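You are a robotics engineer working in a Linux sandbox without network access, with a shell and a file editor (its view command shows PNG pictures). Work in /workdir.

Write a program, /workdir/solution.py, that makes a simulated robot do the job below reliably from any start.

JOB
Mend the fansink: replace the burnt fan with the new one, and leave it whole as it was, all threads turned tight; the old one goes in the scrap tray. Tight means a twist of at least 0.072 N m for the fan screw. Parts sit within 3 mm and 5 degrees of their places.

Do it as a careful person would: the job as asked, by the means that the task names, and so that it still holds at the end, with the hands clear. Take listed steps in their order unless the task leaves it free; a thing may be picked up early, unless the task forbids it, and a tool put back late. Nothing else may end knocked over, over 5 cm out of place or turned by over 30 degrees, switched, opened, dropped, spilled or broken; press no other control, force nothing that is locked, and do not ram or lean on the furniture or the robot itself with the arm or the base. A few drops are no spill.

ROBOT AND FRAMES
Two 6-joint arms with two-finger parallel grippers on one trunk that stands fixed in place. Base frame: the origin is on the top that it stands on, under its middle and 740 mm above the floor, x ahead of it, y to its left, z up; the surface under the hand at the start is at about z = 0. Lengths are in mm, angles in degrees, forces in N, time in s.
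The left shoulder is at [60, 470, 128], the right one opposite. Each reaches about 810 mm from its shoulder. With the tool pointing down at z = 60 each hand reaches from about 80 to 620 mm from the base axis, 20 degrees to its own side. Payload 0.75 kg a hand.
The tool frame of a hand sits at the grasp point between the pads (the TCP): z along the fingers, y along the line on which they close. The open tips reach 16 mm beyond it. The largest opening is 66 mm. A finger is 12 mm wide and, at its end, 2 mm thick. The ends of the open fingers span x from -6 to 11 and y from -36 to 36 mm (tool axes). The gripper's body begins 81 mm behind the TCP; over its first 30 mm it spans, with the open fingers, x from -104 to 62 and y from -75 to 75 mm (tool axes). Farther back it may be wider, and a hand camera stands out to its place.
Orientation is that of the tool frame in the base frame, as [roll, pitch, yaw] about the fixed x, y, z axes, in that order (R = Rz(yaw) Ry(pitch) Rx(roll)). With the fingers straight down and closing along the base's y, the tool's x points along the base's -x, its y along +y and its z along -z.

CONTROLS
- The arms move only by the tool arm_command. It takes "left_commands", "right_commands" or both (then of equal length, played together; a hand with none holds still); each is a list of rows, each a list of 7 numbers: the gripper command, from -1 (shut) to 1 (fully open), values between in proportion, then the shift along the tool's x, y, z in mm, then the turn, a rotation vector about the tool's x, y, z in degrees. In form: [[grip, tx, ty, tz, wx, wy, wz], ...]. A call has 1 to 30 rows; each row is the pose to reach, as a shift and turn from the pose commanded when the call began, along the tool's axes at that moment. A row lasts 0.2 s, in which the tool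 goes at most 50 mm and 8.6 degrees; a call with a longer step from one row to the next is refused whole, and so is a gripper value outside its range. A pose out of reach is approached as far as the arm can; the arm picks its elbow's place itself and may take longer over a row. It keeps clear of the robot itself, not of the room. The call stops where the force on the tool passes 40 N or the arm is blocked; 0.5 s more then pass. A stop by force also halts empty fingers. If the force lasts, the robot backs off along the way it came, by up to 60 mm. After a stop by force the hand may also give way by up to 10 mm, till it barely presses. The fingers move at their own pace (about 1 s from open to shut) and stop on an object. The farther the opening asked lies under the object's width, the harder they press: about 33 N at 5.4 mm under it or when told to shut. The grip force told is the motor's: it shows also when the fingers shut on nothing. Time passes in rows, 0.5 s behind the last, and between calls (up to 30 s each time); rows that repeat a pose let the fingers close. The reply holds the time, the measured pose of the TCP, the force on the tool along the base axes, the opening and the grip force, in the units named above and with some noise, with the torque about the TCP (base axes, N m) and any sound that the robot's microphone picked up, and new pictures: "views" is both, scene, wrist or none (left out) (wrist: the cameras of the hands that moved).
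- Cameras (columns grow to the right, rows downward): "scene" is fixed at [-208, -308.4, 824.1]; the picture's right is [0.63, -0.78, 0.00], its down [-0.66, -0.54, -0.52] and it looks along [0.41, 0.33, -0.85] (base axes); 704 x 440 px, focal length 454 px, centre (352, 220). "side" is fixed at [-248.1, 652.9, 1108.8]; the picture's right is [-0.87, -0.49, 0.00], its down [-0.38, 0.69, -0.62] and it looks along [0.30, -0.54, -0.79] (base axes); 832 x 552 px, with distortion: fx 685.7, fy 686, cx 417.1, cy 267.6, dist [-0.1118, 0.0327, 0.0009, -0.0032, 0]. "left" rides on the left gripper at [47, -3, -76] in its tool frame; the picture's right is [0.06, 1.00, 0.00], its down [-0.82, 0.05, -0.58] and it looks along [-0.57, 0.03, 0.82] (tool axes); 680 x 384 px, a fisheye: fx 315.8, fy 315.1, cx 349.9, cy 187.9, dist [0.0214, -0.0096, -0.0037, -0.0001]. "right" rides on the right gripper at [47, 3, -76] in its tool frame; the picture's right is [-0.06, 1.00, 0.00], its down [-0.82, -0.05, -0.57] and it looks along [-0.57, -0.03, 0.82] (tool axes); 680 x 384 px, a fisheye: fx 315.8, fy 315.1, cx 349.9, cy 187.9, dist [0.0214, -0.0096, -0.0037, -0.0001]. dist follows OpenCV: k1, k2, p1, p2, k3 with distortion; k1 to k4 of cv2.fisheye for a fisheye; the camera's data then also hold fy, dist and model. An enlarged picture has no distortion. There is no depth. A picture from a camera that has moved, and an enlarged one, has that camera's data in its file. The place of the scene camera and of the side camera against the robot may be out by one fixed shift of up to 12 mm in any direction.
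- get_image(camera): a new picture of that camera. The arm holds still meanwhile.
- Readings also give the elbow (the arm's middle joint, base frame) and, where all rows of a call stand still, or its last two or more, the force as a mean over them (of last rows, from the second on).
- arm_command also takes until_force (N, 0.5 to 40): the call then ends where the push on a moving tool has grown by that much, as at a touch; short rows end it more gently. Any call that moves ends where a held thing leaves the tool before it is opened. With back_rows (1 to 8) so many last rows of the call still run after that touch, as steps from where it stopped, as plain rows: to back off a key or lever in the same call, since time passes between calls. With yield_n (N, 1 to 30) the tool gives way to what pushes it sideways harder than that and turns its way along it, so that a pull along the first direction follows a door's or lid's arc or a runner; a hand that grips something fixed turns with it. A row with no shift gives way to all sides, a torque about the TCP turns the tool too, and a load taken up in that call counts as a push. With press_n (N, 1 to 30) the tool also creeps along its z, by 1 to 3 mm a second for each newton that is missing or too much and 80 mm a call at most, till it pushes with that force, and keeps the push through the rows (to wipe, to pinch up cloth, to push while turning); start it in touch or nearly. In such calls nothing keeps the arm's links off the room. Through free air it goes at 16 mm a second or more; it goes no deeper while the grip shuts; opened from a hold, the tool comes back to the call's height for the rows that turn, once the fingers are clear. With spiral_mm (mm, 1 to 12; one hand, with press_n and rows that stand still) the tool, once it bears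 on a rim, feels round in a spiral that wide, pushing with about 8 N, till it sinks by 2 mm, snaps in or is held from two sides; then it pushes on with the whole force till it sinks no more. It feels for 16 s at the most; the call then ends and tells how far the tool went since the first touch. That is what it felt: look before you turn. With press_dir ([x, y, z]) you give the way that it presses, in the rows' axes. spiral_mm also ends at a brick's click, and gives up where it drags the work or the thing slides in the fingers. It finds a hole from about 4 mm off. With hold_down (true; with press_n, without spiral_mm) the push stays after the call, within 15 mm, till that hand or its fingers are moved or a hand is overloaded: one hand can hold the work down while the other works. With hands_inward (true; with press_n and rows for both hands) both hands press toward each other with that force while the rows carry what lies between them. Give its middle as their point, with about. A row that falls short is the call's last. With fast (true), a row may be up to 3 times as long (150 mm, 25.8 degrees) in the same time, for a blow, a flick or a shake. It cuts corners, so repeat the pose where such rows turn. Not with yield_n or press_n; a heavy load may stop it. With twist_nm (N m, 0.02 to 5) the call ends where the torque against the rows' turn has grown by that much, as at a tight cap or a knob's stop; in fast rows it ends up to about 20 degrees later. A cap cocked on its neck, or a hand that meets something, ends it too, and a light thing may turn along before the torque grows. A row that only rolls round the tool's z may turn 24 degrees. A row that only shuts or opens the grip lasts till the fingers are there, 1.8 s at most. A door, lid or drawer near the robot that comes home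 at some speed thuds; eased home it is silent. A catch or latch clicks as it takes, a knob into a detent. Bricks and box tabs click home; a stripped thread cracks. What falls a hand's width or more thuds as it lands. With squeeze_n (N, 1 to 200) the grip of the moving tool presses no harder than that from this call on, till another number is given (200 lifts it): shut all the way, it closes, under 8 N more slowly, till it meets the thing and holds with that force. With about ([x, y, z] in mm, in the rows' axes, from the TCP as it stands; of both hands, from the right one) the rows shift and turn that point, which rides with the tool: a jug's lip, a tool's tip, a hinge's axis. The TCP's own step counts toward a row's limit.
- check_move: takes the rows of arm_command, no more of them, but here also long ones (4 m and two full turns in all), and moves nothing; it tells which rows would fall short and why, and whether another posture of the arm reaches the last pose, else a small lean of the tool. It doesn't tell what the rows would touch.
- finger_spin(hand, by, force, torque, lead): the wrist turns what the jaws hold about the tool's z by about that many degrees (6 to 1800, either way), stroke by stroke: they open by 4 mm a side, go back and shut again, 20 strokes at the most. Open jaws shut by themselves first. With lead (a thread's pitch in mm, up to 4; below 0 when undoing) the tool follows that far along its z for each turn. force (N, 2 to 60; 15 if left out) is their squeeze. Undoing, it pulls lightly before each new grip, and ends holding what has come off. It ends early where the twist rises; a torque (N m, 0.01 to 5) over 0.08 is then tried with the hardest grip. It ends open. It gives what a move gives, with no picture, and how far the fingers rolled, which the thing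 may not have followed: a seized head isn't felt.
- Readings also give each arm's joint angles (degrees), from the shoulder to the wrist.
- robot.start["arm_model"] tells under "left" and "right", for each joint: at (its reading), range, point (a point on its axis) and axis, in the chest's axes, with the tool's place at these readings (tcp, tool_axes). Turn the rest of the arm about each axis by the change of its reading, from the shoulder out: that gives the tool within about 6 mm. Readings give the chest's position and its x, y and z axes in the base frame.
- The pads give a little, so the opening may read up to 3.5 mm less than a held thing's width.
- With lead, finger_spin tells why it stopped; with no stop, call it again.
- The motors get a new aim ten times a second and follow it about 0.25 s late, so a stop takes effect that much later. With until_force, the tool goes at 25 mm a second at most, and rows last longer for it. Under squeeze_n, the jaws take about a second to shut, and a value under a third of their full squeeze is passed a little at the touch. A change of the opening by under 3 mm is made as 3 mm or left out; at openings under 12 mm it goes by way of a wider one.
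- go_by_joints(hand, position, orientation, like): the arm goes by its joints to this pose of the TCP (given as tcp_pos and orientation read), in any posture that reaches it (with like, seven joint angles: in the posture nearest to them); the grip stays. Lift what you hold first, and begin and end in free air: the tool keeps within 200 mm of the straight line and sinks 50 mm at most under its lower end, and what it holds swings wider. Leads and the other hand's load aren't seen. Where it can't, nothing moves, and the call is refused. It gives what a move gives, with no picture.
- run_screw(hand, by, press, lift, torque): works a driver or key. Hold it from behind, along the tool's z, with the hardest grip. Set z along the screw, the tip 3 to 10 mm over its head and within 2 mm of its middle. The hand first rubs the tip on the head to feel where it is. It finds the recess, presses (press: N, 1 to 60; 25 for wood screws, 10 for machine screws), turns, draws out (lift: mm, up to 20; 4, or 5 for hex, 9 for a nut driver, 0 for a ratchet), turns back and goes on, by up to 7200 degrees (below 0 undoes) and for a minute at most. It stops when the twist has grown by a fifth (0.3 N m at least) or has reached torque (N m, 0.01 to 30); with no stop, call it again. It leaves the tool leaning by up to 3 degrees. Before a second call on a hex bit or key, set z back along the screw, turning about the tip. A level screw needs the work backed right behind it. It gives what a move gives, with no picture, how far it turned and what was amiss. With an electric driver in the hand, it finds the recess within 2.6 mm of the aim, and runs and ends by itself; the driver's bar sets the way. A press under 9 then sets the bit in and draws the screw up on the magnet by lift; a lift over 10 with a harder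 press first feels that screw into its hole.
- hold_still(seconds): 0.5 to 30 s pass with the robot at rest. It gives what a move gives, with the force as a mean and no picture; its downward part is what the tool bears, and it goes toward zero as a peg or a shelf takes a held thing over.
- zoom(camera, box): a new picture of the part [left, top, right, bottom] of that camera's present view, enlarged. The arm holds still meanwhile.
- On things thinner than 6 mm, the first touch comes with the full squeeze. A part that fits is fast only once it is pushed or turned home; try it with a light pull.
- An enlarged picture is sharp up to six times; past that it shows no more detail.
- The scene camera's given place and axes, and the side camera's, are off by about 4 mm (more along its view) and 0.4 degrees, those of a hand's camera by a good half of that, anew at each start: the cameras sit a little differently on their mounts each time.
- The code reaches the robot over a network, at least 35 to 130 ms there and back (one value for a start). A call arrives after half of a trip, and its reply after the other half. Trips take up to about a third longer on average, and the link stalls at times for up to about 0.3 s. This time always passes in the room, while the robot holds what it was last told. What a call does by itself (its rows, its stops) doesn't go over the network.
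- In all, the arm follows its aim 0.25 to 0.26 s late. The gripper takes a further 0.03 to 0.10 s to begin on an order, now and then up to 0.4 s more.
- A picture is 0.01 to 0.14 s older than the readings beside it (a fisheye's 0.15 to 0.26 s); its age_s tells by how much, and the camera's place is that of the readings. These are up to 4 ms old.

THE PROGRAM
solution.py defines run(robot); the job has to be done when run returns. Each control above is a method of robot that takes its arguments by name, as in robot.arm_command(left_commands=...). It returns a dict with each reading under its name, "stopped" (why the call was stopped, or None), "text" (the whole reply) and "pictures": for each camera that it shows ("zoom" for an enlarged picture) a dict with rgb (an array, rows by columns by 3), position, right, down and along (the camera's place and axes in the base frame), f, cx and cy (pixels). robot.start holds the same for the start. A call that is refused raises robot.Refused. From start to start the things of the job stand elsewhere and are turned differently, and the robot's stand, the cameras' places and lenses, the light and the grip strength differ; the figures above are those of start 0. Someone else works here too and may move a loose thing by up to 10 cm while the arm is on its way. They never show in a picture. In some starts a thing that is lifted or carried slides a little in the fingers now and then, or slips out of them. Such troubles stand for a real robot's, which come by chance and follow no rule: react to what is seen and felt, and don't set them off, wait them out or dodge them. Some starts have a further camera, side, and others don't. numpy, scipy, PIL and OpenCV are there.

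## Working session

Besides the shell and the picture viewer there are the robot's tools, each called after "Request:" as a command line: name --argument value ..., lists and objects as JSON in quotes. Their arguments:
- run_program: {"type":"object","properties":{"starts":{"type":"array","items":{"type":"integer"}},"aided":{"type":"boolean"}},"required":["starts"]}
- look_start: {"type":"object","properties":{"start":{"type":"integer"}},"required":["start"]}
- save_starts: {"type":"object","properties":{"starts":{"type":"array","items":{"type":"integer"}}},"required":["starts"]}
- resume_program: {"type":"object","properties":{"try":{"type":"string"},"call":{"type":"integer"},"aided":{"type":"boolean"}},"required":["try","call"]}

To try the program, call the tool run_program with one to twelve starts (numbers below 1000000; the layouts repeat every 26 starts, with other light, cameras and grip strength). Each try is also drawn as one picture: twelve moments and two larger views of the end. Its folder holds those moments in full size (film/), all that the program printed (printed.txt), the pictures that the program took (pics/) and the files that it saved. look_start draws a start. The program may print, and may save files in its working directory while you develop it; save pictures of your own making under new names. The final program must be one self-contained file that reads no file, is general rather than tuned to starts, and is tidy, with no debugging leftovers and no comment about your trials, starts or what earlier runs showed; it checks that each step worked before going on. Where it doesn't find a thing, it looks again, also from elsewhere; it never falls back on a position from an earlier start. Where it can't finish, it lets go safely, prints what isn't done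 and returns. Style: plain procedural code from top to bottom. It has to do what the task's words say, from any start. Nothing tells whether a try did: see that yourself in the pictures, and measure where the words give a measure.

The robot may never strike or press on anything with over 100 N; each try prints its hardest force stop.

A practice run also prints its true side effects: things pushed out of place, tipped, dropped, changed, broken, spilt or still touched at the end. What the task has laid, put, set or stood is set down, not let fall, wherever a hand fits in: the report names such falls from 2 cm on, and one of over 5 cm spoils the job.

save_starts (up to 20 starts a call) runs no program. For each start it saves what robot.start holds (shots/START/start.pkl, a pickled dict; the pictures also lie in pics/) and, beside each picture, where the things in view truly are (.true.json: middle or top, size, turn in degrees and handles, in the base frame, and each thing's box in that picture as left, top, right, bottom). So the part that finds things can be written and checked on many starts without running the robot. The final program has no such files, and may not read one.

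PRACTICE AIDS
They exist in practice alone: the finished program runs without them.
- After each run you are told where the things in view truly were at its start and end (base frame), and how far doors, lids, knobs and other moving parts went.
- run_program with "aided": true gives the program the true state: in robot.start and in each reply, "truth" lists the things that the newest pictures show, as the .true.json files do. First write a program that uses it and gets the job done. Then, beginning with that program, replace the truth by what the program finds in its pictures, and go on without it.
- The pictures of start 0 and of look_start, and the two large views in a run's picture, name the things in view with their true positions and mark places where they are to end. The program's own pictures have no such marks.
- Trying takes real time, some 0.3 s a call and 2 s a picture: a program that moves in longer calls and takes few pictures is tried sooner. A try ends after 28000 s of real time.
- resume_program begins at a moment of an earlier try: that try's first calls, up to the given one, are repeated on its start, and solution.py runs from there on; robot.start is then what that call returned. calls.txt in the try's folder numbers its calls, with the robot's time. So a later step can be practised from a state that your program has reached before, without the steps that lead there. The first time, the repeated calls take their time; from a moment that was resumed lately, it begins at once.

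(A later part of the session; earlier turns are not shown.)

```bash
cd /workdir; sed -n 560,1080p solution.py
```

```text
    edges = unhidden(edges, at, (-34, -46, 0), (34, 46, SINK_TOP))
    return unhidden(edges, at, (-HALF - 1.5, -HALF - 1.5, SINK_TOP), (HALF + 1.5, HALF + 1.5, GUARD_TOP + 1))


def fin_edges(at):
    edges = []
    for y in np.outer([-1, 1], 44.55 - 2.97 * np.arange(4)).ravel():
        edges += [line((-33, y - 0.55, SINK_TOP), (33, y - 0.55, SINK_TOP), GREY, 1, 2, 1),
                  line((33, y + 0.55, SINK_TOP), (-33, y + 0.55, SINK_TOP), GREY, 1, 2, 1)]
    return np.vstack(edges)


def guard_edges(at):
    top, wires = GUARD_HEIGHT, GUARD_HEIGHT - 0.1
    edges = [outline(HALF, HALF, 0, top, at, GREY, -1), circle(0, 0, top, 27.85, GREY, 0, 36)]
    for side in (-0.62, 0.62):
        for radius in (7, 14, 21):
            spoke = line((radius + 2, side, wires), (radius + 5, side, wires), GREY, 0, 3, 0)
            edges.append(circle(0, 0, wires, radius + side, GREY, 0, radius))
            edges += [placed(upright(0, 0, 0, yaw), spoke) for yaw in (0, 90, 180, 270)]
    return np.vstack(edges)


def fan_face(z, sign):
    edges = [line((*a, z), (*b, z), GREY, sign, 2.5, 4) for a, b, _ in sides(HALF, HALF, ABOVE)]
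    edges += [circle(x, y, z, 2.6, GREY, -sign, 8) for x, y in CORNERS]
    return np.vstack(edges + [circle(0, 0, z, 28.05, GREY, -sign, 40)])


def ring_edges(at):
    """The blue ring on the new fan's hub, which only its top has."""
    return np.vstack([circle(0, 0, 23.3, 7.15, BLUE, 1, 16), circle(0, 0, 23.3, 5.4, BLUE, -1, 12)])


def fan_edges(at):
    return np.vstack([fan_face(FAN_HEIGHT, 1), ring_edges(at)])


def tumbled_fan_edges(at):
    """The new fan from any side: its outline, and its top or its struts where these are turned toward `at`."""
    edges, walls = [], sides(HALF, HALF, at)
    for k, (a, b, facing) in enumerate(walls):
        edges += [line((*a, z), (*b, z), GREY, 0, 2.0, 4)
                  for z, seen in ((FAN_HEIGHT, at[2] > FAN_HEIGHT), (0, at[2] < 0)) if seen != facing]
        if facing != walls[k - 1][2]:
            corner = np.array(a) * (1 - 1 / HALF)
            edges.append(line((*corner, 0), (*corner, FAN_HEIGHT), GREY, 0))
    slope = (at - FAN_MIDDLE)[2] / norm(at - FAN_MIDDLE)
    if slope > 0.3:
        edges.append(fan_edges(at))
    if slope < -0.3:
        strut = np.vstack([line((13, 2, 0), (27, 2, 0), GREY, 1, 2.5), line((27, -2, 0), (13, -2, 0), GREY, 1, 2.5)])
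        edges += [fan_face(0, -1)] + [placed(upright(0, 0, 0, yaw), strut) for yaw in (0, 90, 180, 270)]
    return np.vstack(edges)


def blade_edges(at):
    """The upper edges of a fan's seven blades, which tell its four quarter turns apart."""
    points = [(4.5, -11.1, 21), (6.8, -14.5, 21), (10.9, -16.8, 21), (16.2, -17.7, 21)]
    blade = np.vstack([line(a, b, GREY, -1, 1.5, 0.5) for a, b in zip(points, points[1:])])
    return np.vstack([placed(upright(0, 0, 0, k * 360 / 7), blade) for k in range(7)])


def head_edges(at):
    """A screw's head, with z from its top: the ring round the recess, the near foot and the far shoulder."""
    foot, shoulder = circle(0, 0, -HEAD_HEIGHT, 4.5, GREY, 0, 48), circle(0, 0, -1.2, 4.5, GREY, 0, 48)
    return np.vstack([circle(0, 0, 0, 3.62, GREY, 0, 40), circle(0, 0, 0, 2.87, GREY, 0, 40),
                      foot[foot[:, :2] @ at[:2] > 0], shoulder[shoulder[:, :2] @ at[:2] < 0]])


def tray_edges(at):
    edges = []
    for k, (a, b, facing) in enumerate(sides(88.0, 64.3, at)):
        if not facing:
            edges.append(line((*a, 35 if k % 2 else 32.5), (*b, 35 if k % 2 else 32.5), RED, 1, 4, 4))
    return np.vstack(edges + [line((*a, TRAY_RIM), (*b, TRAY_RIM), GREY, -1, 4, 4)
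                              for a, b, facing in sides(75.5, 60.7, at) if not facing])


def held_driver_edges(at):
    """The screwdriver, with z from its tip and x across two flats: its red cap, and its dark hexagon's lower end."""
    foot, shoulder, top = (circle(0, 0, z, radius, RED, 1, 48) for radius, z in CAP)
    wall = ((at - foot[:, :3]) * foot[:, :3])[:, :2].sum(1) > 0
    slope = ((at - top[:, :3]) * np.cross(top[:, 3:6], top[:, :3] - shoulder[:, :3])).sum(1) > 0
    shoulder[wall, 6:], top[slope, 6:] = (GREY, 0), (GREY, 0)
    edges = [foot[wall], shoulder[slope], top]
    return np.vstack(edges + [line((*a, 71.3), (*b, 71.3), GREY, -1, 1.0) for a, b, facing in flats(at) if facing])


def flats(at):
    """The six sides of the screwdriver's handle, and whether each faces the point `at`."""
    corners = [16.1 * np.array([np.cos(a), np.sin(a)]) for a in np.radians(np.arange(-30, 331, 60))]
    return [(a, b, (at[:2] - a) @ (a + b) > 0) for a, b in zip(corners, corners[1:])]


def driver_edges(at):
    """The screwdriver where no fingers cover the outline of its hexagon."""
    walls = flats(at)
    return np.vstack([held_driver_edges(at)] + [line(*[(*a, CAP[0][1]), (*a, 71.3)][::1 if facing else -1], GREY, -1, 2)
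                                                for k, (a, _, facing) in enumerate(walls) if facing != walls[k - 1][2]])


def hole_edges(at):
    """The screwdriver's hole in the top of its rack."""
    return circle(0, 0, 0, 3.25, GREY, -1, 40)


# ---------------------------------------------------------------- finding things

FREE = (0.01,) * 3 + (1.0,) * 3                  # how firmly a fit keeps to its guess: shifts, then turns
STEADY = (0.01,) * 3 + (400.0, 400.0, 1.0)
SEATED = (0.01, 0.01, 100.0, 1000.0, 1000.0, 1.0)
HANGING = (0.01,) * 3 + (3.0, 3.0, 1.0)
TUMBLING = (0.01,) * 3 + (0.1,) * 3
UNTURNED = (0.01,) * 3 + (10000.0,) * 3
FIXED = (10000.0,) * 6
# How a fan can lie on the bench, on the heat sink or against it: its tilt and the height of its middle.
TUMBLES = ((0, 12.5), (0, 50.5), (20, 22), (20, 60), (40, 29), (40, 67), (60, 38), (90, 30), (180, 12.5))


def blobs(view, camera, z, test, least, cell=2.0):
    """Patches on the plane at height z whose colour passes a test: (x, y, area), the largest first."""
    flat, seen, X, Y = from_above(view, camera, z, camera[:2, 3], 420, cell)
    mask = cv2.morphologyEx((test(flat) & seen).astype(np.uint8), cv2.MORPH_CLOSE, np.ones((5, 5), np.uint8))
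    found = []
    for contour in cv2.findContours(mask, cv2.RETR_EXTERNAL, cv2.CHAIN_APPROX_SIMPLE)[0]:
        moments = cv2.moments(cv2.convexHull(contour))
        if moments["m00"] * cell ** 2 > least:
            found.append((X[0, 0] + cell * moments["m01"] / moments["m00"],
                          Y[0, 0] + cell * moments["m10"] / moments["m00"], moments["m00"] * cell ** 2))
    return sorted(found, key=lambda blob: -blob[2])


def is_yellow(flat):
    return (flat[..., YELLOW] > 0.17 * flat[..., GREY] + 8) & (flat[..., RED] < flat[..., YELLOW])


def is_red(flat):
    return (flat[..., RED] > 0.12 * flat[..., GREY] + 8) & (flat[..., RED] > 1.25 * flat[..., YELLOW])


def tray_is_at(view, camera, tray):
    """Whether what shows of the tray is red, and what shows around it is not."""
    flat, seen, X, Y = from_above(view, camera, TRAY_RIM, tray[:2, 3], 130, 2.0)
    x, y = np.abs(apply(inv(tray), np.dstack([X, Y, 0 * X]))[..., :2]).transpose(2, 0, 1)
    beyond, red = np.maximum(x - 88, y - 64), is_red(flat)
    inside, outside = seen & (beyond < -10), seen & (beyond > 10) & (beyond < 30)
    return inside.sum() > 500 and red[inside].mean() > 0.95 and red[outside].sum() <= 0.25 * outside.sum()


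def hide_box(view, T, low, high):
    """Leave out of a view what a box, at the pose T in the camera's frame, covers."""
    corners = np.array(np.meshgrid(*zip(low, high))).reshape(3, -1).T
    hull = cv2.convexHull(np.round(pixels(view, apply(T, corners))).astype(np.int32))
    return dict(view, mask=cv2.fillConvexPoly(view["mask"].copy(), hull, 1))


def part_in(view, camera, model, guess, reaches=(10, 6, 4, 3, 2), stiffness=STEADY):
    """A part's pose near a guess, and the share of its edges found."""
    first = fit(view, inv(camera) @ guess, model, reaches, stiffness)
    beside = [fit(view, first[0] @ frame(p=shift), model, (5, 3, 2, 2), stiffness)
              for shift in ((2.3, 0, 0), (-2.3, 0, 0), (0, 2.3, 0), (0, -2.3, 0)) if first[1] < 0.75]
    T, share = max([first] + beside, key=lambda f: f[1])
    return camera @ T, share


def part_near(view, camera, model, z, centre, span, period=90):
    """A part that lies flat with its underside at z, looked for around a place."""
    edges, far = model(ABOVE), camera[2, 3] - z > 260
    places = sweep(view, camera, edges, z + edges[:, 2].max(), centre, span, np.arange(0, period, 4.0),
                   1.5 if span > 60 else 1.0)
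    return max((part_in(view, camera, model, upright(x, y, z, yaw), (4, 3, 2, 2) if far else (10, 6, 4, 3, 2))
                for x, y, yaw in places), key=lambda f: f[1])


def plate_near(view, camera, centre, span, yaws):
    """The jig's plate in the camera's frame, looked for around a place."""
    edges = outline(56.05, 72.1, 0, 0, ABOVE, YELLOW, 1)
    reaches = (6, 4, 3, 2) if norm(camera[:3, 3] - [*centre, 0]) > 260 else (20, 14, 9, 6, 4, 3, 2)
    fits = [fit(view, inv(camera) @ upright(x, y, 0, yaw), plate_edges, reaches)
            for x, y, yaw in sweep(view, camera, edges, 7, centre, span, yaws, cell=1.5)]
    return max(fits, key=lambda f: f[1])


def locate(hand, jig, view, steady=False):
    """Correct the hand's pose by the jig's plate in a view; steady keeps the tilt. Tells whether it could."""
    camera = eye(hand, view)
    T, share = max((fit(view, inv(camera) @ jig, plate_edges, reaches, STEADY if steady else FREE)
                    for reaches in ((8, 5, 3, 2, 2), (20, 12, 8, 5, 3, 2, 2))), key=lambda f: f[1])
    if share < 0.8 and not steady:
        T, share = plate_near(view, camera, jig[:2, 3], 35, yaw_of(jig) + np.arange(-10, 11, 2.0))
    true_tool = jig @ inv(T) @ inv(hand["mount"])
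    if share > 0.68:
        anchor(hand, view["q"], true_tool, learn=not steady)
    return share > 0.68


def over_jig(hand, jig, height, x=0.0, y=0.0):
    """Go over the jig and take the hand's bearings from it. Gives the view."""
    for aside, higher in ((0, 0), (0, 25), (20, 50)):
        travel(hand, pointing_down(apply(jig, (x - aside, y, height + higher)), 180))
        view = look(hand)
        if hand["width"] > 60:
            calibrate_mount(hand, view)
        if locate(hand, jig, view):
            return view
    raise Trouble("the jig cannot be made out")


def lookouts(hand):
    """Poses high over the hand's side of the bench and over its middle."""
    side = 1 if hand["name"] == "left" else -1
    return [pointing_down((x, side * y, 300), 180) for x, y in ((120, 220), (60, 280), (130, 90), (170, 300))]


def find_jig(hand):
    for pose in lookouts(hand):
        travel(hand, pose)
        view = look(hand, WIDE_BOX)
        calibrate_mount(hand, view)
        camera = eye(hand, view)
        for x, y, _ in blobs(view, camera, 7, is_yellow, 4000)[:3]:
            T, share = plate_near(view, camera, (x, y), 25, np.arange(-90, 90, 4.0))
            if share > 0.7:
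                rough = levelled(camera @ T, 0)
                travel(hand, pointing_down(apply(rough, (0, 0, 120)), 180))
                view = look(hand)
                calibrate_mount(hand, view)
                T, share = plate_near(view, eye(hand, view), rough[:2, 3], 35, yaw_of(rough) + np.arange(-10, 11, 2.0))
                if share > 0.8:
                    jig = levelled(eye(hand, view) @ T, 0)
                    anchor(hand, view["q"], jig @ inv(T) @ inv(hand["mount"]))
                    return jig
                break
    raise Trouble("the jig with the fansink was not found")


def seek(hand, name, model, heights, least, period=90, hide=lambda view: view):
    """Search the bench from the lookouts for a part that lies flat at one of these heights. Gives it and the view."""
    for pose in lookouts(hand):
        travel(hand, pose)
        view = look(hand, WIDE_BOX)
        fits = [(*part_near(hide(view), eye(hand, view), model, z, (0, pose[1, 3]), 210, period), z) for z in heights]
        part, share, z = max(fits, key=lambda f: f[1] - abs(f[0][2, 3] - f[2]) / 100)
        if share > least:
            return levelled(part, z), view
    raise Trouble(f"the {name} was not found")


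def look_closely(hand, model, rough, top):
    """Look at a part from near by. Gives its pose, the share of its edges found, and the view."""
    travel(hand, over(apply(rough, (0, 0, top + 60))))
    view = look(hand)
    part, share = part_near(view, eye(hand, view), model, rough[2, 3], rough[:2, 3], 40)
    return levelled(part, part[2, 3]), share, view


def find_guard(hand, expected):
    """The guard and a view of it: where it is expected, else on the bench, on a fan or on the fansink."""
    for attempt in range(3):
        if attempt:
            expected = seek(hand, "guard", guard_edges, (2, FAN_HEIGHT + 2, FAN_TOP), 0.5)[0]
        guard, share, view = look_closely(hand, guard_edges, expected, GUARD_HEIGHT)
        if share > 0.55:
            return guard, view
    raise Trouble("the guard was not found")


def by_its_blades(view, camera, fan):
    """A fan's pose with the quarter turn that its blades show."""
    ways = [fan @ upright(0, 0, 0, yaw) for yaw in (0, 90, 180, 270)]
    return max(ways, key=lambda way: fit(view, inv(camera) @ way, blade_edges, (3,), FIXED)[1])


def shows_ring(view, camera, fan):
    return fit(view, inv(camera) @ fan, ring_edges, (5, 3), SEATED)[1] > 0.4


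def find_new_fan(hand):
    """The new fan if it lies face up on the bench, else None, and the red handles that stand about."""
    try:
        rough, view = seek(hand, "new fan", fan_edges, (0,), 0.75)
    except Trouble:
        return None, []
    handles = [(x, y, HANDLE_RADIUS) for x, y, _ in blobs(view, eye(hand, view), HANDLE_TOP, is_red, 300)]
    fan, share, view = look_closely(hand, fan_edges, rough, FAN_HEIGHT)
    camera = eye(hand, view)
    flat = part_in(view, camera, fan_edges, fan, (4, 3, 2), TUMBLING)[0][2, 2] > np.cos(np.radians(5))
    if share > 0.7 and fan[2, 3] < 10 and flat and shows_ring(view, camera, fan):
        return by_its_blades(view, camera, fan), handles
    return None, handles


def fan_anyhow(view, camera, centre, span):
    """The new fan near a place, however it lies, and the share of its edges found."""
    fits = []
    for tilt, z in TUMBLES:
        lie = frame(turn([tilt, 0, 0]), (0, 0, z)) @ frame(p=-FAN_MIDDLE)
        edges = placed(lie, tumbled_fan_edges(apply(inv(lie), (0, 0, camera[2, 3]))))
        yaws = np.arange(0, 360 if tilt % 180 else 90, 6.0)
        fits += [part_in(view, camera, tumbled_fan_edges, upright(x, y, 0, yaw) @ lie, (9, 6, 4, 3, 2, 2), TUMBLING)
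                 for x, y, yaw in sweep(view, camera, edges, edges[:, 2].mean(), centre, span, yaws, 1.5, 2)]
    return max(fits, key=lambda f: f[1])


def find_tumbled_fan(hand, jig):
    """The new fan where a fall or a turn has left it: on the jig or on the right hand's side of it."""
    for y in (-100, -20, -190, 60):
        travel(hand, pointing_down(apply(jig, (30, y, 230)), 180))
        view = look(hand)
        rough, share = fan_anyhow(view, eye(hand, view), apply(jig, (0, y, 0)), 140)
        middle = apply(rough, FAN_MIDDLE)
        if share > 0.5:
            travel(hand, over(middle + [20, 0, 100]))
            view = look(hand)
            fan, share = fan_anyhow(view, eye(hand, view), middle, 30)
            if share > 0.65:
                return fan
    raise Trouble("the new fan was not found")


# ---------------------------------------------------------------- turning screws with the fingers

FACINGS = (100.0, 267.0)               # between these the hand's bulk stays clear of the trunk
AROUND_HEAD = 16.0
SHORT_STROKE = 32.0


def screwed_corners(view, camera, guard):
    """The two corners of the guard in which screw heads show."""
    bright = []
    for corner in CORNERS:
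        x, y, z = apply(guard, (*corner, GUARD_HEIGHT + HEAD_HEIGHT))
        flat, seen = from_above(view, camera, z, (x, y), 2.5, 0.25)[:2]
        bright.append(np.median(flat[..., GREY]) if seen.mean() > 0.8 else np.nan)
    return CORNERS[:2] if np.nanmean(bright[:2]) > np.nanmean(bright[2:]) else CORNERS[2:]


def new_screw(jig, corner, out):
    """One screw: its corner, where its hole's rim is, and how far out it stands (mm)."""
    return {"jig": jig, "corner": corner, "out": out,
            "rim": apply(jig, (*corner, GUARD_TOP)), "home": FACINGS[int(corner[1] > 0)]}


def sight_screw(hand, screw, steady):
    view, jig = look(hand), screw["jig"]
    if locate(hand, jig, view, steady):
        place = jig @ upright(0, 0, FAN_TOP)
        guard, share = part_in(view, eye(hand, view), guard_edges, place, (8, 5, 3, 2, 2), SEATED)
        if share > 0.45:
            screw["rim"] = apply(guard, (*screw["corner"], GUARD_HEIGHT))
            return True
    return False


def grip_point(screw):
    return screw["rim"] + [0, 0, 1.0 + 0.5 * screw["out"]]


def reach_screw(hand, screw):
    """Bring the open fingers down round the head."""
    for _ in range(3):
        rise(hand, GUARD_TOP + 14, step=4)
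        roll(hand, AROUND_HEAD)
        move(hand, pointing_down(screw["rim"] + [0, 0, 14], screw["home"]), step=12)
        if not sight_screw(hand, screw, steady=False):
            continue
        if settle(hand, pointing_down(screw["rim"] + [0, 0, 10], screw["home"]), across=0.9, height=1.5) \
                and settle(hand, pointing_down(grip_point(screw), screw["home"]), across=0.7, pace=2.5):
            return
    raise Trouble("the fingers do not get round a screw's head")


def centre_on_screw(hand, screw):
    """Keep the open fingers round the head. Tells whether they are."""
    miss = grip_point(screw) - tip_of(hand)
    if norm(miss[:2]) < 1.0 and abs(miss[2]) < 0.8:
        return True
    goal = pointing_down(grip_point(screw), facing_of(hand))
    return norm(miss[:2]) < 3.5 and settle(hand, goal, across=0.7, angle=1.2)


def stroke(hand, screw, by):
    """Grip the head and turn it, clockwise if by > 0; ends open. Tells whether the head stayed in the grip."""
    home = screw["home"]
    away = home + (abs(by) if home == FACINGS[0] else -abs(by))
    start, end = (away, home) if (away > home) == (by > 0) else (home, away)
    if start != home:
        roll(hand, AROUND_HEAD, facing_of(hand) - start)
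    held = centre_on_screw(hand, screw) and not roll(hand, 0, facing_of(hand) - end) and 6 < hand["width"] < 10
    screw["out"] = float(np.clip(screw["out"] - by / 360 / THREAD_TURNS * THREAD_DEPTH, 0, THREAD_DEPTH))
    if held:
        roll(hand, AROUND_HEAD, facing_of(hand) - home)
    else:
        reach_screw(hand, screw)
    return held


def see_head(hand, screw):
    """A close look at the head: the pattern of its recess, and how far out it stands."""
    view = dict(look(hand, CLOSE_BOX), mask=None)
    camera, guess = eye(hand, view), screw["rim"] + [0, 0, HEAD_HEIGHT + THREAD_DEPTH / 2]
    at = camera[:3, 3] - guess
    edges = head_edges(at)
    edges[:, :2] = at[:2] + (edges[:, :2] - at[:2]) * at[2] / (at[2] - edges[:, 2:3])
    x, y, _ = sweep(view, camera, edges, guess[2], guess, 4, [0], 0.1, 1, 1.0)[0]
    T, share = fit(view, inv(camera) @ upright(x, y, guess[2]), head_edges, (6, 4, 3, 2, 2), UNTURNED, 2.0)
    if share < 0.5:
        raise Trouble("no screw's head shows between the fingers")
    x, y, z = (camera @ T)[:3, 3]
    flat, _, X, Y = from_above(view, camera, z, (x, y), 4.5, 0.1)
    detail = cv2.GaussianBlur(flat[..., GREY], (0, 0), 1.2) - cv2.GaussianBlur(flat[..., GREY], (0, 0), 6)
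    recess = detail[np.hypot(X - X.mean(), Y - Y.mean()) < 2.35]
    recess = recess - recess.mean()
    out = z - HEAD_HEIGHT - screw["rim"][2]
    screw["rim"] = np.array([x, y, screw["rim"][2]])
    return recess / norm(recess), out


def head_follows(hand, screw, by, recess):
    """A short stroke. Gives whether the head turned with it (None if the grip was lost) and its new pattern."""
    held = stroke(hand, screw, by)
    after = see_head(hand, screw)[0]
    return (after @ recess < 0.65 if held else None), after


def long_strokes(hand, screw, by, count_lost):
    count = int(np.ceil(abs(by) / (FACINGS[1] - FACINGS[0])))
    done = 0
    for _ in range(count + 6):
        done += stroke(hand, screw, by / count) or count_lost
        if done == count:
            return
    raise Trouble("the fingers keep losing a screw's head")


def stands_out(hand, screw):
    sight_screw(hand, screw, steady=True)
    return see_head(hand, screw)[1]


def undo(hand, screw):
    reach_screw(hand, screw)
    recess = see_head(hand, screw)[0]
    for _ in range(10):
        turned, recess = head_follows(hand, screw, -SHORT_STROKE, recess)
        if turned:
            break
        screw["out"] = 0.0
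    else:
        raise Trouble("a screw does not come loose")
    for turns in (THREAD_TURNS + 0.6, 2, 2):
        long_strokes(hand, screw, -360 * turns, False)
        if stands_out(hand, screw) > THREAD_DEPTH - 0.3:
            rise(hand, GUARD_TOP + 20, step=5)
            return
    raise Trouble("a screw does not come out of its thread")


def run_in(hand, screw):
    """Run the screw in, then go on in short strokes until the fingers slide round its head."""
    reach_screw(hand, screw)
    for _ in range(3):
        long_strokes(hand, screw, 360 * THREAD_TURNS - 40, True)
        screw["out"] = float(np.clip(stands_out(hand, screw), 0, THREAD_DEPTH))
        if screw["out"] < THREAD_DEPTH - 0.7:
            break
    else:
        raise Trouble("a screw does not find its thread")
    recess, slides = see_head(hand, screw)[0], 0
    for _ in range(45):
        turned, recess = head_follows(hand, screw, SHORT_STROKE, recess)
        slides = slides if turned is None else 0 if turned else slides + 1
        if slides == 2:
            seated = stands_out(hand, screw) < THREAD_DEPTH / 2
            rise(hand, GUARD_TOP + 20, step=5)
            if seated:
                return
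            raise Trouble("a screw jams before its head is down")
    raise Trouble("a screw does not come to its seat")


# ---------------------------------------------------------------- taking, carrying and fitting parts


class Lost(Trouble):
    """A part is no longer where the hand expects it."""


def grasp_pose(part, height, facing):
    """The tool astride a square part, with the fingers' ends at this height over its underside."""
    facing = facing + wrap(yaw_of(part) - facing, 90)
    return pointing_down(apply(part, (0, 0, height)), facing) @ frame(p=(-2, 0, 0))


def plan_grasp(hand, part, place, turns, handles):
    """The facing with which to take a part, and its place: turned by one of `turns` only where room is lacking."""
    plans = []
    for extra in (0, *turns):
        for at_place in (90, 180, 270):
            facing = (at_place + yaw_of(part) - extra) % 360
            grasp = grasp_pose(part, 0, facing)
            if min(wrist_room(hand, grasp), wrist_room(hand, grasp_pose(place, 0, at_place))) > 8:
                room = room_for(grasp, handles)
                awkward = abs(at_place - 180) / 30 + (facing - 180) ** 2 / 2000 + 30 * bool(extra) + abs(extra) / 9
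                plans.append((min(room, 20) + 10 * min(room, 0) - awkward, facing, extra))
    if not plans:
        raise Trouble("the wrist cannot take a part the right way round")
    _, facing, extra = max(plans)
    return facing, place @ upright(0, 0, 0, extra)


def holds_part(hand):
    return hand["grip"] < 0 and 2 * HALF - 5 < hand["width"] < 2 * HALF + 3


def check_hold(hand):
    if not holds_part(hand):
        raise Lost("a part slipped out of the fingers")
```

```bash
cd /workdir; sed -n 1080,1440p solution.py
```

```text
def take(hand, part, model, extent, height, facing=180, play=1.5):
    """Take a part by two sides. Gives the load: its model, its extent in z and its pose in the tool frame."""
    bottom, top = extent
    roll(hand, OPENING)
    for _ in range(3):
        travel(hand, grasp_pose(part, top + 10, facing), step=20)
        view = look(hand)
        seen, share = part_in(view, eye(hand, view), model, part, (14, 9, 6, 4, 3, 2))
        if share < 0.5:
            raise Lost("a part is not where it was")
        shift, part = norm(gap(seen, part)), levelled(seen, seen[2, 3])
        if shift < 5:
            break
    for z, room in ((top + 6, 3.0), (height, play)):
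        goal = grasp_pose(part, z, facing)
        settle(hand, goal, across=0.9, height=room, angle=1.0)
        miss = apply(goal, TIP) - tip_of(hand)
        if norm(miss[:2]) > 2.5 or abs(miss[2]) > 2 * room:
            break
    else:
        roll(hand, 0)
    if not holds_part(hand):
        roll(hand, OPENING)
        rise(hand, part[2, 3] + top + 30, step=6)
        raise Lost("the fingers missed a part")
    load = {"model": model, "top": top, "bottom": bottom, "pose": inv(tool(hand)) @ part}
    see_load(hand, load)
    return load


def see_load(hand, load):
    """Measure how a part sits in the fingers. Gives the view."""
    check_hold(hand)
    view = look(hand)
    check_hold(hand)
    pose, share = part_in(view, hand["mount"], load["model"], load["pose"], stiffness=HANGING)
    if share > 0.35:
        load["pose"] = pose
    return view


def without_load(hand, load, view):
    edge = HALF + 2.5
    low, high = (-edge, -edge, load["bottom"] - 1), (edge, edge, load["top"] + 4)
    return hide_box(view, inv(hand["mount"]) @ load["pose"], low, high)


def load_at(hand, load):
    return tool(hand) @ load["pose"]


def steer(hand, load, place, above, **limits):
    """Nudge a held part to a height above a place. Tells whether it got there."""
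    point = apply(load["pose"], (0, 0, load["bottom"]))
    there = settle(hand, shifted(place, (0, 0, above)) @ inv(load["pose"]), point, **limits)
    check_hold(hand)
    return there


def carry(hand, load, place, above, step=25.0):
    travel(hand, shifted(place, (0, 0, above)) @ inv(load["pose"]), step)
    check_hold(hand)


def draw_off(hand, load, by):
    """Lift a held part straight up off pins or screws."""
    place = load_at(hand, load)
    steer(hand, load, place, by, across=1.0, height=2.5, angle=1.2, pace=4.0, tries=5)


def release(hand, clear):
    roll(hand, OPENING)
    settle(hand, shifted(tool(hand), (0, 0, clear)), across=1.5, height=4.0, angle=2.0, pace=5.0, tries=3)
    rise(hand, tip_of(hand)[2] + 25)


def back_off(hand):
    """Take the empty hand up and open it."""
    rise(hand, 115)
    roll(hand, OPENING)


def fit_on(hand, load, jig, place, touch):
    """Lower a held part onto its place on the jig; its holes or screws meet theirs at the height `touch` above it."""
    carry(hand, load, place, touch + 9)
    for _ in range(5):
        view = without_load(hand, load, see_load(hand, load))
        if not locate(hand, jig, view, steady=True):
            carry(hand, load, place, touch + 25)
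            continue
        if norm(gap(place, load_at(hand, load))[:2]) > 5:
            carry(hand, load, place, touch + 7)
        steer(hand, load, place, touch + 2.5, across=0.5, height=1.0, angle=0.6)
        before = load["pose"]
        see_load(hand, load)
        if norm(gap(before, load["pose"])) > 0.7:
            continue
        entered = steer(hand, load, place, touch - 4.5, across=0.6, height=1.2, pace=1.5, tries=5) \
            or gap(place, load_at(hand, load))[2] > 3 - touch
        if entered:
            steer(hand, load, place, 7.5, across=0.7, height=1.5, tries=5)
            steer(hand, load, place, 0, across=0.9, height=0.6, pace=2.0, tries=4)
            see_load(hand, load)
            if gap(place, load_at(hand, load))[2] > -2:
                release(hand, load["top"] - apply(inv(load["pose"]), TIP)[2] + 4)
                return
        steer(hand, load, place, touch + 6, across=1.5, height=2.5, tries=4)
    raise Trouble("a part does not go onto its place")


# ---------------------------------------------------------------- setting a fallen fan right

LEAN = 40                              # as far as the hand leans without nearing the bench


def leaned(pose, by):
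    """The tool tipped about its fingers' ends, with its body away from the right shoulder."""
    return pose @ frame(turn([0, -by * np.sign(pose[1, 0]), 0]), TIP) @ frame(p=-TIP)


def grasp_across(hand, jig, fan):
    """The best pose with the fingers' ends either side of a tumbled fan's middle."""
    pins, plans = apply(jig, np.c_[CORNERS, np.full(4, PIN_TOP)])[:, :2], []
    for y in (*fan[:3, :2].T, *-fan[:3, :2].T):
        x = np.cross(y, (0, 0, -1)) / max(norm(y[:2]), 1e-6)
        grasp = frame(np.c_[x, y, np.cross(x, y)], apply(fan, FAN_MIDDLE)) @ frame(p=-TIP)
        if abs(y[2]) < 0.72 and wrist_room(hand, grasp) > 8:
            ends = apply(grasp, [TIP + [0, side * OPENING / 2, 0] for side in (-1, 1)])[:, None, :2]
            room = min(room_for(grasp), norm(ends - pins, axis=2).min() - 9, 10)
            plans.append((room - 100 * abs(y[2]) - x[0], grasp))
    if not plans:
        raise Trouble("the fallen fan cannot be reached")
    return max(plans, key=lambda plan: plan[0])[1]


def take_tumbled(hand, fan, grasp):
    """Take a tumbled fan. Gives its pose in the tool frame."""
    pose, model = inv(grasp) @ fan, tumbled_fan_edges
    travel(hand, grasp @ frame(p=(0, 0, -55)), step=20)
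    view = look(hand)
    fan, share = part_in(view, eye(hand, view), model, fan, (20, 14, 9, 6, 4, 3, 2), HANGING)
    for back in (40, 20, 0):
        if share < 0.5 or not settle(hand, fan @ inv(pose) @ frame(p=(0, 0, -back)), across=1.0, height=1.5, angle=1.5):
            raise Lost("the fingers do not get round the fan")
    roll(hand, 0)
    check_hold(hand)
    view = look(hand)
    half_turn = frame(turn([0, 180, 0]), TIP) @ frame(p=-TIP)
    top_to_camera = max((pose, half_turn @ pose), key=lambda way: (inv(way) @ hand["mount"])[2, 3])
    pose = part_in(view, hand["mount"], model, top_to_camera, stiffness=HANGING)[0]
    return pose if shows_ring(view, hand["mount"], pose) else half_turn @ pose


def set_right(hand, jig, fan):
    """Set a tumbled fan down on the free bench, turned toward face up as far as the hand can lean."""
    spot, middle = apply(jig, (18, -210, 0)), apply(fan, FAN_MIDDLE)
    if fan[2, 2] < -0.9 and norm((middle - spot)[:2]) < 25:
        grasp = leaned(pointing_down(middle, 100 + wrap(yaw_of(fan) - 100, 90)), LEAN)
    else:
        grasp = grasp_across(hand, jig, fan)
    pose = take_tumbled(hand, fan, grasp)
    rise(hand, 120)
    ways = [(facing, lean) for facing in (100, 280) for lean in range(0, LEAN + 1, 5)]
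    facing, lean = max(ways, key=lambda way: (leaned(pointing_down(spot, way[0]), way[1]) @ pose)[2, 2])
    goal = leaned(pointing_down(spot, facing), lean)
    if (goal @ pose)[2, 2] < -0.5:
        goal = pointing_down(spot, facing)
    lowest = apply(goal @ pose, FAN_MIDDLE)[2] - np.abs((goal @ pose)[2, :3]) @ [HALF, HALF, FAN_HEIGHT / 2]
    travel(hand, pointing_down(spot + [0, 0, 120], facing), step=25)
    move(hand, shifted(goal, (0, 0, 90)), shifted(goal, (0, 0, 12 - lowest)), step=15)
    check_hold(hand)
    move(hand, shifted(goal, (0, 0, -10 - lowest)), step=2, until_force=10)
    roll(hand, OPENING)
    move(hand, tool(hand) @ frame(p=(0, 0, -55)), step=8)
    rise(hand, 120)


# ---------------------------------------------------------------- the screwdriver

TWIST = 0.18                           # N m: well over what counts as tight, well under what the thread bears
BITE = 0.07                            # N m: the bit has caught the recess
BEARING = 6.0                          # N on the bit
GRIP_AT = 77.0                         # the fingers' ends over the driver's tip
DRIVER_FACING = 210.0                  # with this facing the fingers close on two flats
CARRY_AT = GRIP_AT + 115


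def caps_in(hand, view):
    return [blob[:2] for blob in blobs(view, eye(hand, view), HANDLE_TOP - 4, is_red, 300) if blob[2] < 1500]


def find_driver(hand):
    """The pose of the screwdriver that stands in its rack."""
    for pose in lookouts(hand):
        travel(hand, pose)
        for cap in caps_in(hand, look(hand, WIDE_BOX)):
            if norm(cap - pose[:2, 3]) > 250 or cap[0] > FREE_UP_TO - 80:
                continue
            travel(hand, pointing_down((*cap, HANDLE_TOP + 35), DRIVER_FACING))
            view = look(hand)
            fits = [part_in(view, eye(hand, view), driver_edges, upright(x, y, HANDLE_TOP - DRIVER_LENGTH, yaw),
                            (16, 10, 6, 4, 3, 2), FREE) for x, y in caps_in(hand, view) for yaw in (0, -20, 20)]
            standing, share = max(fits, key=lambda f: f[1], default=(None, 0))
            if share > 0.7:
                return standing
    raise Trouble("the screwdriver was not found")


def see_standing(hand, standing):
    view = look(hand)
    standing, share = part_in(view, eye(hand, view), driver_edges, standing, (20, 14, 9, 6, 4, 3, 2), FREE)
    if share < 0.55 or standing[2, 2] < np.cos(np.radians(5)):
        raise Trouble("the screwdriver does not stand in its rack")
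    return standing


def driver_in(view, mount, guess):
    """The held driver's pose in the tool frame, near a guess, and the share of its edges found."""
    fits = [fit(dict(view, mask=None), inv(mount) @ frame(turn([0, tilt, 0]), (0, 0, slid)) @ guess,
                held_driver_edges, (20, 14, 9, 6, 4, 3, 2, 2)) for slid in (0, -4, 4, 8, 14) for tilt in (0, -4, 4)]
    return max(((mount @ T, share) for T, share in fits if (mount @ T)[2, 3] > GRIP_AT + 7),
               key=lambda f: f[1], default=(guess, 0.0))


def see_driver(hand, driver):
    """Measure how the driver sits in the fingers. Gives the view with the driver left out."""
    for _ in range(3):
        view = look(hand)
        if not 24 < hand["width"] < 31:
            raise Trouble("the screwdriver slipped out of the fingers")
        driver["pose"], share = driver_in(view, hand["mount"], driver["pose"])
        if share > 0.45:
            T = inv(hand["mount"]) @ driver["pose"]
            return hide_box(hide_box(view, T, (-16, -17, 58), (16, 17, DRIVER_LENGTH)), T, (-3, -3, 0), (3, 3, 58))
    raise Trouble("the screwdriver cannot be made out in the fingers")


def bit_of(hand, driver):
    return apply(tool(hand), driver["pose"][:3, 3])


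def driver_at(driver, bit, facing):
    """The tool's pose that stands the held driver upright with its tip at a point."""
    return upright(*bit, facing - yaw_of(inv(driver["pose"]))) @ inv(driver["pose"])


def steer_bit(hand, driver, bit, facing, **limits):
    return settle(hand, driver_at(driver, bit, facing), driver["pose"][:3, 3], **limits)


def take_driver(hand):
    """Draw the screwdriver out of its rack. Gives its pose in the tool frame and what leads back to its hole."""
    roll(hand, OPENING)
    standing = find_driver(hand)
    for height in (DRIVER_LENGTH + 10, GRIP_AT + 8):
        move(hand, standing @ pointing_down((0, 0, height), DRIVER_FACING), step=10)
        standing = see_standing(hand, standing)
    settle(hand, standing @ pointing_down((0, 0, GRIP_AT), DRIVER_FACING), across=0.5, height=1.0, angle=0.5)
    roll(hand, 0)
    driver = {"pose": inv(tool(hand)) @ standing}
    see_driver(hand, driver)
    driver["hole"] = apply(tool(hand) @ driver["pose"], (0, 0, HOLE_DEPTH))
    driver["taken"] = hand["q"], tool(hand)
    steer_bit(hand, driver, driver["hole"] + [0, 0, 6], facing_of(hand), across=1.0, height=2.5, pace=4.0, tries=5)
    rise(hand, CARRY_AT)
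    return driver


def put_driver_back(hand, driver):
    """Stand the screwdriver in its hole, turned as it was."""
    rise(hand, CARRY_AT)
    see_driver(hand, driver)
    anchor(hand, *driver["taken"], learn=False)
    hole, facing = driver["hole"], yaw_of(driver["taken"][1])
    beside = turn([0, 0, facing]) @ [-6, 0, 14]
    for _ in range(5):
        travel(hand, driver_at(driver, hole + beside, facing), step=20)
        view = see_driver(hand, driver)
        seen, share = part_in(view, eye(hand, view), hole_edges, upright(*hole), (10, 6, 4, 2), SEATED)
        if share > 0.6:
            hole = seen[:3, 3]
        steer_bit(hand, driver, hole + [0, 0, 3], facing, across=0.6, height=1.2)
        before = driver["pose"]
        see_driver(hand, driver)
        if norm(gap(before, driver["pose"])) > 1.5:
            continue
        steer_bit(hand, driver, hole - [0, 0, 8], facing, across=0.8, height=1.5, pace=2.5, tries=4)
        see_driver(hand, driver)
        if bit_of(hand, driver)[2] < hole[2] - 5:
            steer_bit(hand, driver, hole - [0, 0, HOLE_DEPTH], facing, across=1.0, height=1.5, pace=4.0, tries=4)
            standing = tool(hand) @ driver["pose"]
            roll(hand, OPENING)
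            rise(hand, HANDLE_TOP + 15, step=8)
            see_standing(hand, standing)
            return
    raise Trouble("the screwdriver does not go back into its rack")


def aim_at_screw(hand, driver, jig, corner, facing):
    """Bring the driver's tip just over a screw. Gives the top of its head, or None."""
    top = apply(jig, (*corner, GUARD_TOP + HEAD_HEIGHT))
    travel(hand, driver_at(driver, top + [0, 0, 16], facing), step=20)
    for attempt in range(6):
        view = see_driver(hand, driver)
        if norm(driver["pose"][:2, 3]) > 4.5:          # too far off the axis on which the wrist rolls
            return None
        if not locate(hand, jig, view, steady=attempt > 0):
            continue
        place = jig @ upright(0, 0, FAN_TOP)
        guard, share = part_in(view, eye(hand, view), guard_edges, place, (8, 5, 3, 2, 2), SEATED)
        top = apply(guard, (*corner, GUARD_HEIGHT + HEAD_HEIGHT))
        miss = top + [0, 0, 4] - bit_of(hand, driver)
        if share > 0.45 and norm(miss[:2]) < 1.0 and abs(miss[2]) < 2:
            return top
        steer_bit(hand, driver, top + [0, 0, 4], facing, across=0.5, height=1.0)
    return None


def bear_on_bit(hand, driver, top):
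    """Press the bit into a head. The shoulder does it, for the elbow would push it sideways as well."""
    for depth in (13.5, 16, 18.5, 21):
        aim = hand["q"] + hand["slack"]
        T, J = forward(hand, aim)
        aim[1:3] = hand["q"][1:3] - np.array([bit_of(hand, driver)[2] - top[2] + depth, 1.5]) / J[2, 1:3]
        command(hand, [row(hand, inv(T) @ forward(hand, aim)[0])] * 3)
        hand["slack"] = aim - hand["q"]
        if hand["force"] @ J[:3, 1] / J[2, 1] > BEARING:
            return


def turn_until(hand, twist):
    """Roll clockwise, by a good quarter turn at most. Tells whether the twist was reached."""
    aim = hand["q"] + hand["slack"]
    steps = np.arange(3.5, np.clip(facing_of(hand) - FACINGS[0], 4, 106), 3.5)
    stopped = command(hand, [row(hand, upright(0, 0, 0, by)) for by in steps], twist_nm=twist)["stopped"]
    hand["slack"] = np.zeros(6) if stopped else (aim - hand["q"]) * [1, 1, 1, 1, 1, 0]
    return "torque" in (stopped or "")


def twist_tight(hand, driver, top):
    """Turn until the bit bites, then to the full twist. Tells whether that came twice at nearly the same angle."""
    facings = []
    for twist in (BITE, TWIST, TWIST):
        bear_on_bit(hand, driver, top)
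        if not turn_until(hand, twist):
            return False
        facings.append(facing_of(hand))
    return facings[1] - facings[2] < 15


def drive_tight(hand, driver, jig, corner):
    """Tighten a screw. Tells whether the twist was reached with the bit in its recess."""
    facing = 265 if corner[1] > 0 else 235
    for _ in range(4):
        top = aim_at_screw(hand, driver, jig, corner, facing)
        if top is None:
            return False
        steer_bit(hand, driver, top - [0, 0, 0.5], facing, across=0.6, height=1.0, pace=2.0, tries=5)
        tight = twist_tight(hand, driver, top)
        see_driver(hand, driver)
```

```bash
cd /workdir; sed -n 1440,1670p solution.py; cat x20.py; cat mk.sh
```

```text
        see_driver(hand, driver)
        off = bit_of(hand, driver) - top
        steer_bit(hand, driver, top + [0, 0, 6], facing_of(hand), across=1.5, height=2.5, angle=2.0, tries=3)
        rise(hand, tip_of(hand)[2] + 12, step=6)
        if tight and norm(off[:2]) < 2.5 and -6 < off[2] < -1.5:
            return True
    return False


# ---------------------------------------------------------------- the job

def clear_the_bench(hand):
    """Rise over all that stands on the bench, drawing the hand in where the arm would not reach so high."""
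    shoulder = hand["points"][0][:2]
    out = tip_of(hand)[:2] - shoulder
    move(hand, pointing_down((*(shoulder + out * min(1, 420 / norm(out))), 310), 180), step=25)


def park(hand):
    rise(hand, 130)
    travel(hand, pointing_down((120, 270 if hand["name"] == "left" else -270, 250), 180))


def let_go(hand):
    """Lower what the hand holds until it rests, open the fingers and take them away."""
    if hand["grip"] < 0 and hand["width"] > 20:
        move(hand, shifted(tool(hand), (0, 0, -tip_of(hand)[2])), step=4, until_force=12)
    roll(hand, OPENING if hand["width"] > 20 else AROUND_HEAD)
    rise(hand, tip_of(hand)[2] + 30, step=6)
    park(hand)


def on_jig(hand, jig, model, z):
    """Look whether a part sits straight on the jig with its underside at z. Gives its pose, or None, and the view."""
    for height in (106, 122):
        view = over_jig(hand, jig, height)
        part, share = part_in(view, eye(hand, view), model, jig @ upright(0, 0, z), (8, 5, 3, 2, 2))
        off = gap(part, jig @ upright(0, 0, z))
        if share > 0.5 and norm(off[:3]) < 2.5 and norm(off[3:]) < 3:
            return levelled(part, z), view
    return None, view


def undo_screws(hand, jig):
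    """Turn both screws out of their threads; they stay in their holes. Gives their corners."""
    guard, view = on_jig(hand, jig, guard_edges, FAN_TOP)
    if guard is None:
        raise Trouble("no fansink sits in the jig")
    corners = screwed_corners(view, eye(hand, view), guard)
    for corner in corners:
        undo(hand, new_screw(jig, corner, 0.0))
    return corners


def carry_to_tray(hand, load, tray):
    """Set a load down in the middle of the tray. Gives the tray's pose."""
    for _ in range(4):
        place = upright(*tray[:2, 3], TRAY_FLOOR - load["bottom"], yaw_of(load_at(hand, load)))
        carry(hand, load, place, 70)
        view = without_load(hand, load, see_load(hand, load))
        if tray_is_at(view, eye(hand, view), tray):
            carry(hand, load, place, 10, step=12)
            see_load(hand, load)
            steer(hand, load, place, -2, across=3, height=1.0, angle=1.0, tries=3)
            release(hand, 22)
            return tray
        tray = seek(hand, "scrap tray", tray_edges, (0,), 0.7, 180, lambda view: without_load(hand, load, view))[0]
    raise Trouble("the scrap tray is not where it was seen")


def sink_hangs_on(hand, load):
    """Whether the heat sink's fins show under the lifted fan."""
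    view = without_load(hand, load, see_load(hand, load))
    sinks = [load["pose"] @ upright(0, 0, -FAN_TOP - below) for below in (0, THREAD_DEPTH / 2, THREAD_DEPTH)]
    return any(part_in(view, hand["mount"], fin_edges, sink, (4, 3, 2), SEATED)[1] > 0.42 for sink in sinks)


def scrap_old_fan(hand, jig):
    """Set the burnt fan, with the guard and the loose screws on it, in the tray.

    Gives where the guard lies, or None if all is back on the heat sink, where the screws catch their threads again.
    """
    over_jig(hand, jig, 125, 10, 30)
    tray = seek(hand, "scrap tray", tray_edges, (0,), 0.7, 180)[0]
    guard = seat = on_jig(hand, jig, guard_edges, FAN_TOP)[0]
    if guard is None:
        raise Trouble("the guard is not in its place")
    for _ in range(4):
        try:
            load = take(hand, guard, guard_edges, (-FAN_HEIGHT, GUARD_HEIGHT), -12)
            draw_off(hand, load, PIN_TOP - SINK_TOP + 3)
            rise(hand, PIN_TOP + 28)
            if sink_hangs_on(hand, load):
                fit_on(hand, load, jig, seat, 20)
                return None
            tray = carry_to_tray(hand, load, tray)
        except Lost:
            back_off(hand)
            if on_jig(hand, jig, guard_edges, FAN_TOP)[0] is not None:
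                return None
        guard = find_guard(hand, upright(*tray[:2, 3], FAN_HEIGHT + TRAY_FLOOR))[0]
        if guard[2, 3] < FAN_HEIGHT - 5:
            raise Trouble("the guard has fallen off the burnt fan")
        if (np.abs(apply(inv(tray), guard[:3, 3])) < (45, 30, TRAY_RIM)).all():
            return guard
    raise Trouble("the burnt fan does not get into the tray")


def take_apart(left, right, jig):
    """Undo the screws and scrap the burnt fan. Gives the screws' corners and where the guard lies."""
    for _ in range(4):
        corners = undo_screws(right, jig)
        park(right)
        guard = scrap_old_fan(left, jig)
        park(left)
        if guard is not None:
            return corners, guard
    raise Trouble("the burnt fan does not come off the heat sink")


def check_sink(hand, jig):
    view = over_jig(hand, jig, 95)
    if part_in(view, eye(hand, view), fin_edges, jig, (4, 3, 2), SEATED)[1] < 0.7:
        raise Trouble("the heat sink does not sit in its jig")


def fit_new_fan(hand, jig):
    """Put the new fan on the heat sink's pins, the same way round as the old one. Gives its pose there."""
    on_pins = None
    for _ in range(10):
        try:
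            roll(hand, OPENING)
            fan, handles = find_new_fan(hand) if on_pins is None else (on_pins, [])
            if fan is None:
                set_right(hand, jig, find_tumbled_fan(hand, jig))
                continue
            facing, place = plan_grasp(hand, fan, jig @ upright(0, 0, SINK_TOP), (90, -90, 180), handles)
            load = take(hand, fan, fan_edges, (0, FAN_HEIGHT), 13, facing)
            if on_pins is not None:
                draw_off(hand, load, PIN_TOP - SINK_TOP + 3)
            rise(hand, PIN_TOP + 28)
            fit_on(hand, load, jig, place, PIN_TOP - SINK_TOP)
        except Lost:
            back_off(hand)
        on_pins, view = on_jig(hand, jig, fan_edges, SINK_TOP)
        if on_pins is not None:
            on_pins = by_its_blades(view, eye(hand, view), on_pins)
            if abs(yaw_of(inv(jig) @ on_pins)) < 45:
                return on_pins
    raise Trouble("the new fan does not get onto the heat sink")


def return_guard(hand, jig, guard, fan, corners):
    """Lift the guard, with the screws hanging in it, off the burnt fan and onto the new one."""
    for _ in range(4):
        try:
            guard, view = find_guard(hand, guard)
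            guard = guard @ upright(0, 0, 0, -90 * round(yaw_of(guard) / 90))
            if (screwed_corners(view, eye(hand, view), guard) != corners).any():
                guard = guard @ upright(0, 0, 0, 90 if yaw_of(guard) < 0 else -90)
            facing, place = plan_grasp(hand, guard, shifted(fan, (0, 0, FAN_HEIGHT)), (180,), [])
            load = take(hand, guard, guard_edges, (0, GUARD_HEIGHT), 2.2, facing, play=0.6)
            draw_off(hand, load, 30)
            fit_on(hand, load, jig, place, SCREW_LENGTH - GUARD_HEIGHT)
        except Lost:
            back_off(hand)
        if on_jig(hand, jig, guard_edges, FAN_TOP)[0] is not None:
            return
    raise Trouble("the guard does not get onto the new fan")


def run_screws_in(hand, jig, corners):
    over_jig(hand, jig, 110)
    for corner in corners:
        run_in(hand, new_screw(jig, corner, THREAD_DEPTH))


def tighten_screws(hand, jig, corners):
    """Tighten the screws with the driver, which is put back and taken anew if it will not work."""
    loose = list(corners)
    for _ in range(4):
        driver = take_driver(hand)
        while loose and drive_tight(hand, driver, jig, loose[0]):
            loose.pop(0)
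        put_driver_back(hand, driver)
        if not loose:
            return
    raise Trouble("a screw does not get tight")


def run(robot):
    left, right = new_hand(robot, "left"), new_hand(robot, "right")
    to_do = ["undo the screws and put the burnt fan in the scrap tray", "fit the new fan", "put the guard back",
             "run the screws in", "tighten the screws and put the screwdriver back"]
    try:
        clear_the_bench(left)
        clear_the_bench(right)
        travel(left, lookouts(left)[0])
        calibrate_mount(left, look(left, WIDE_BOX))
        jig = find_jig(right)
        corners, guard = take_apart(left, right, jig)
        to_do.pop(0)
        check_sink(right, jig)
        fan = fit_new_fan(right, jig)
        to_do.pop(0)
        park(right)
        return_guard(left, jig, guard, fan, corners)
        to_do.pop(0)
        park(left)
        run_screws_in(right, jig, corners)
        to_do.pop(0)
        tighten_screws(right, jig, corners)
        if on_jig(right, jig, guard_edges, FAN_TOP)[0] is None:
            raise Trouble("the fansink does not sit straight in its jig")
        park(right)
        print("The fansink is mended.")
    except (Trouble, robot.Refused) as trouble:
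        print(f"Stopped: {trouble}. Not done: {', '.join(to_do)}.")
        for hand in (left, right):
            try:
                let_go(hand)
            except (Trouble, robot.Refused) as trouble:
                print(f"The {hand['name']} hand could not be taken away: {trouble}.")

import inspect, zlib
_command = command
INJ = {"done": False, "gone": 0.0, "last": None}


def all_truth(robot):
    T = robot.get_image(camera="scene").get("truth", [])
    for cam in ("left", "right"):
        T += [t for t in robot.get_image(camera=cam).get("truth", []) if not any(u["name"] == t["name"] and u.get("centre") == t.get("centre") for u in T)]
    return [(t["name"][-5:], *map(int, t["centre"]), int(t["yaw"]), t["tilt"]) for t in T if t["name"] in WATCH]


def command(hand, rows, **options):
    if not INJ["done"] and hand["grip"] < 0 and hand["width"] > 20 and any(f.function == STAGE for f in inspect.stack(0)):
        rng = np.random.default_rng(zlib.crc32(str(hand["robot"].start.get("left_tcp_pos")).encode()) + SEED)
        at, before = rng.uniform(*SPAN), np.zeros(3)
        for k, r in enumerate(rows):
            step = norm(np.array(r[1:4]) - before); before = np.array(r[1:4])
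            INJ["gone"] += step if len(rows) > 1 else max(step - 1.5, 0)
            if INJ["gone"] > at:
                INJ["done"] = True
                g = min(1.0, 2 * (hand["width"] + 5) / 66 - 1)
                rows = rows[:k] + [[g, *r[1:]] for r in rows[k:k + 2]]
                rows += [rows[-1]]
                _command(hand, rows, **options)
                reply = _command(hand, [[-1, 0, 0, 0, 0, 0, 0]] * 5)
                reply["stopped"] = "the held thing left the tool"
                trace("DROP", at, tip_of(hand))
                print("DROP", round(at), tip_of(hand).round(), all_truth(hand["robot"]))
                return reply
    return _command(hand, rows, **options)


_save = save


def save(name, *things):
    _save(name, *things)
    if name == UNTIL:
        raise SystemExit


_run = run


def run(robot):
    try:
        _run(robot)
    except SystemExit:
        print("stage done", all_truth(robot))
#!/bin/bash
cat src/[a-z]_*.py src/dev.py $1 > solution.py; python3 -c "import ast;ast.parse(open('solution.py').read())"
python3 - <<'PY'
import ast,builtins
src=open('/workdir/solution.py').read(); t=ast.parse(src)
defined={n.name for n in ast.walk(t) if isinstance(n,(ast.FunctionDef,ast.ClassDef,ast.ExceptHandler))}|{n.id for n in ast.walk(t) if isinstance(n,ast.Name) and isinstance(n.ctx,ast.Store)}|{a.arg for n in ast.walk(t) if isinstance(n,ast.arguments) for a in n.args+[x for x in (n.vararg,n.kwarg) if x]}|set(dir(builtins))|{'np','cv2','Rotation','pickle'}
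used={n.id for n in ast.walk(t) if isinstance(n,ast.Name) and isinstance(n.ctx,ast.Load)}
print('undefined',used-defined,'unused',[n.name for n in t.body if isinstance(n,ast.FunctionDef) and n.name not in used])
PY
```

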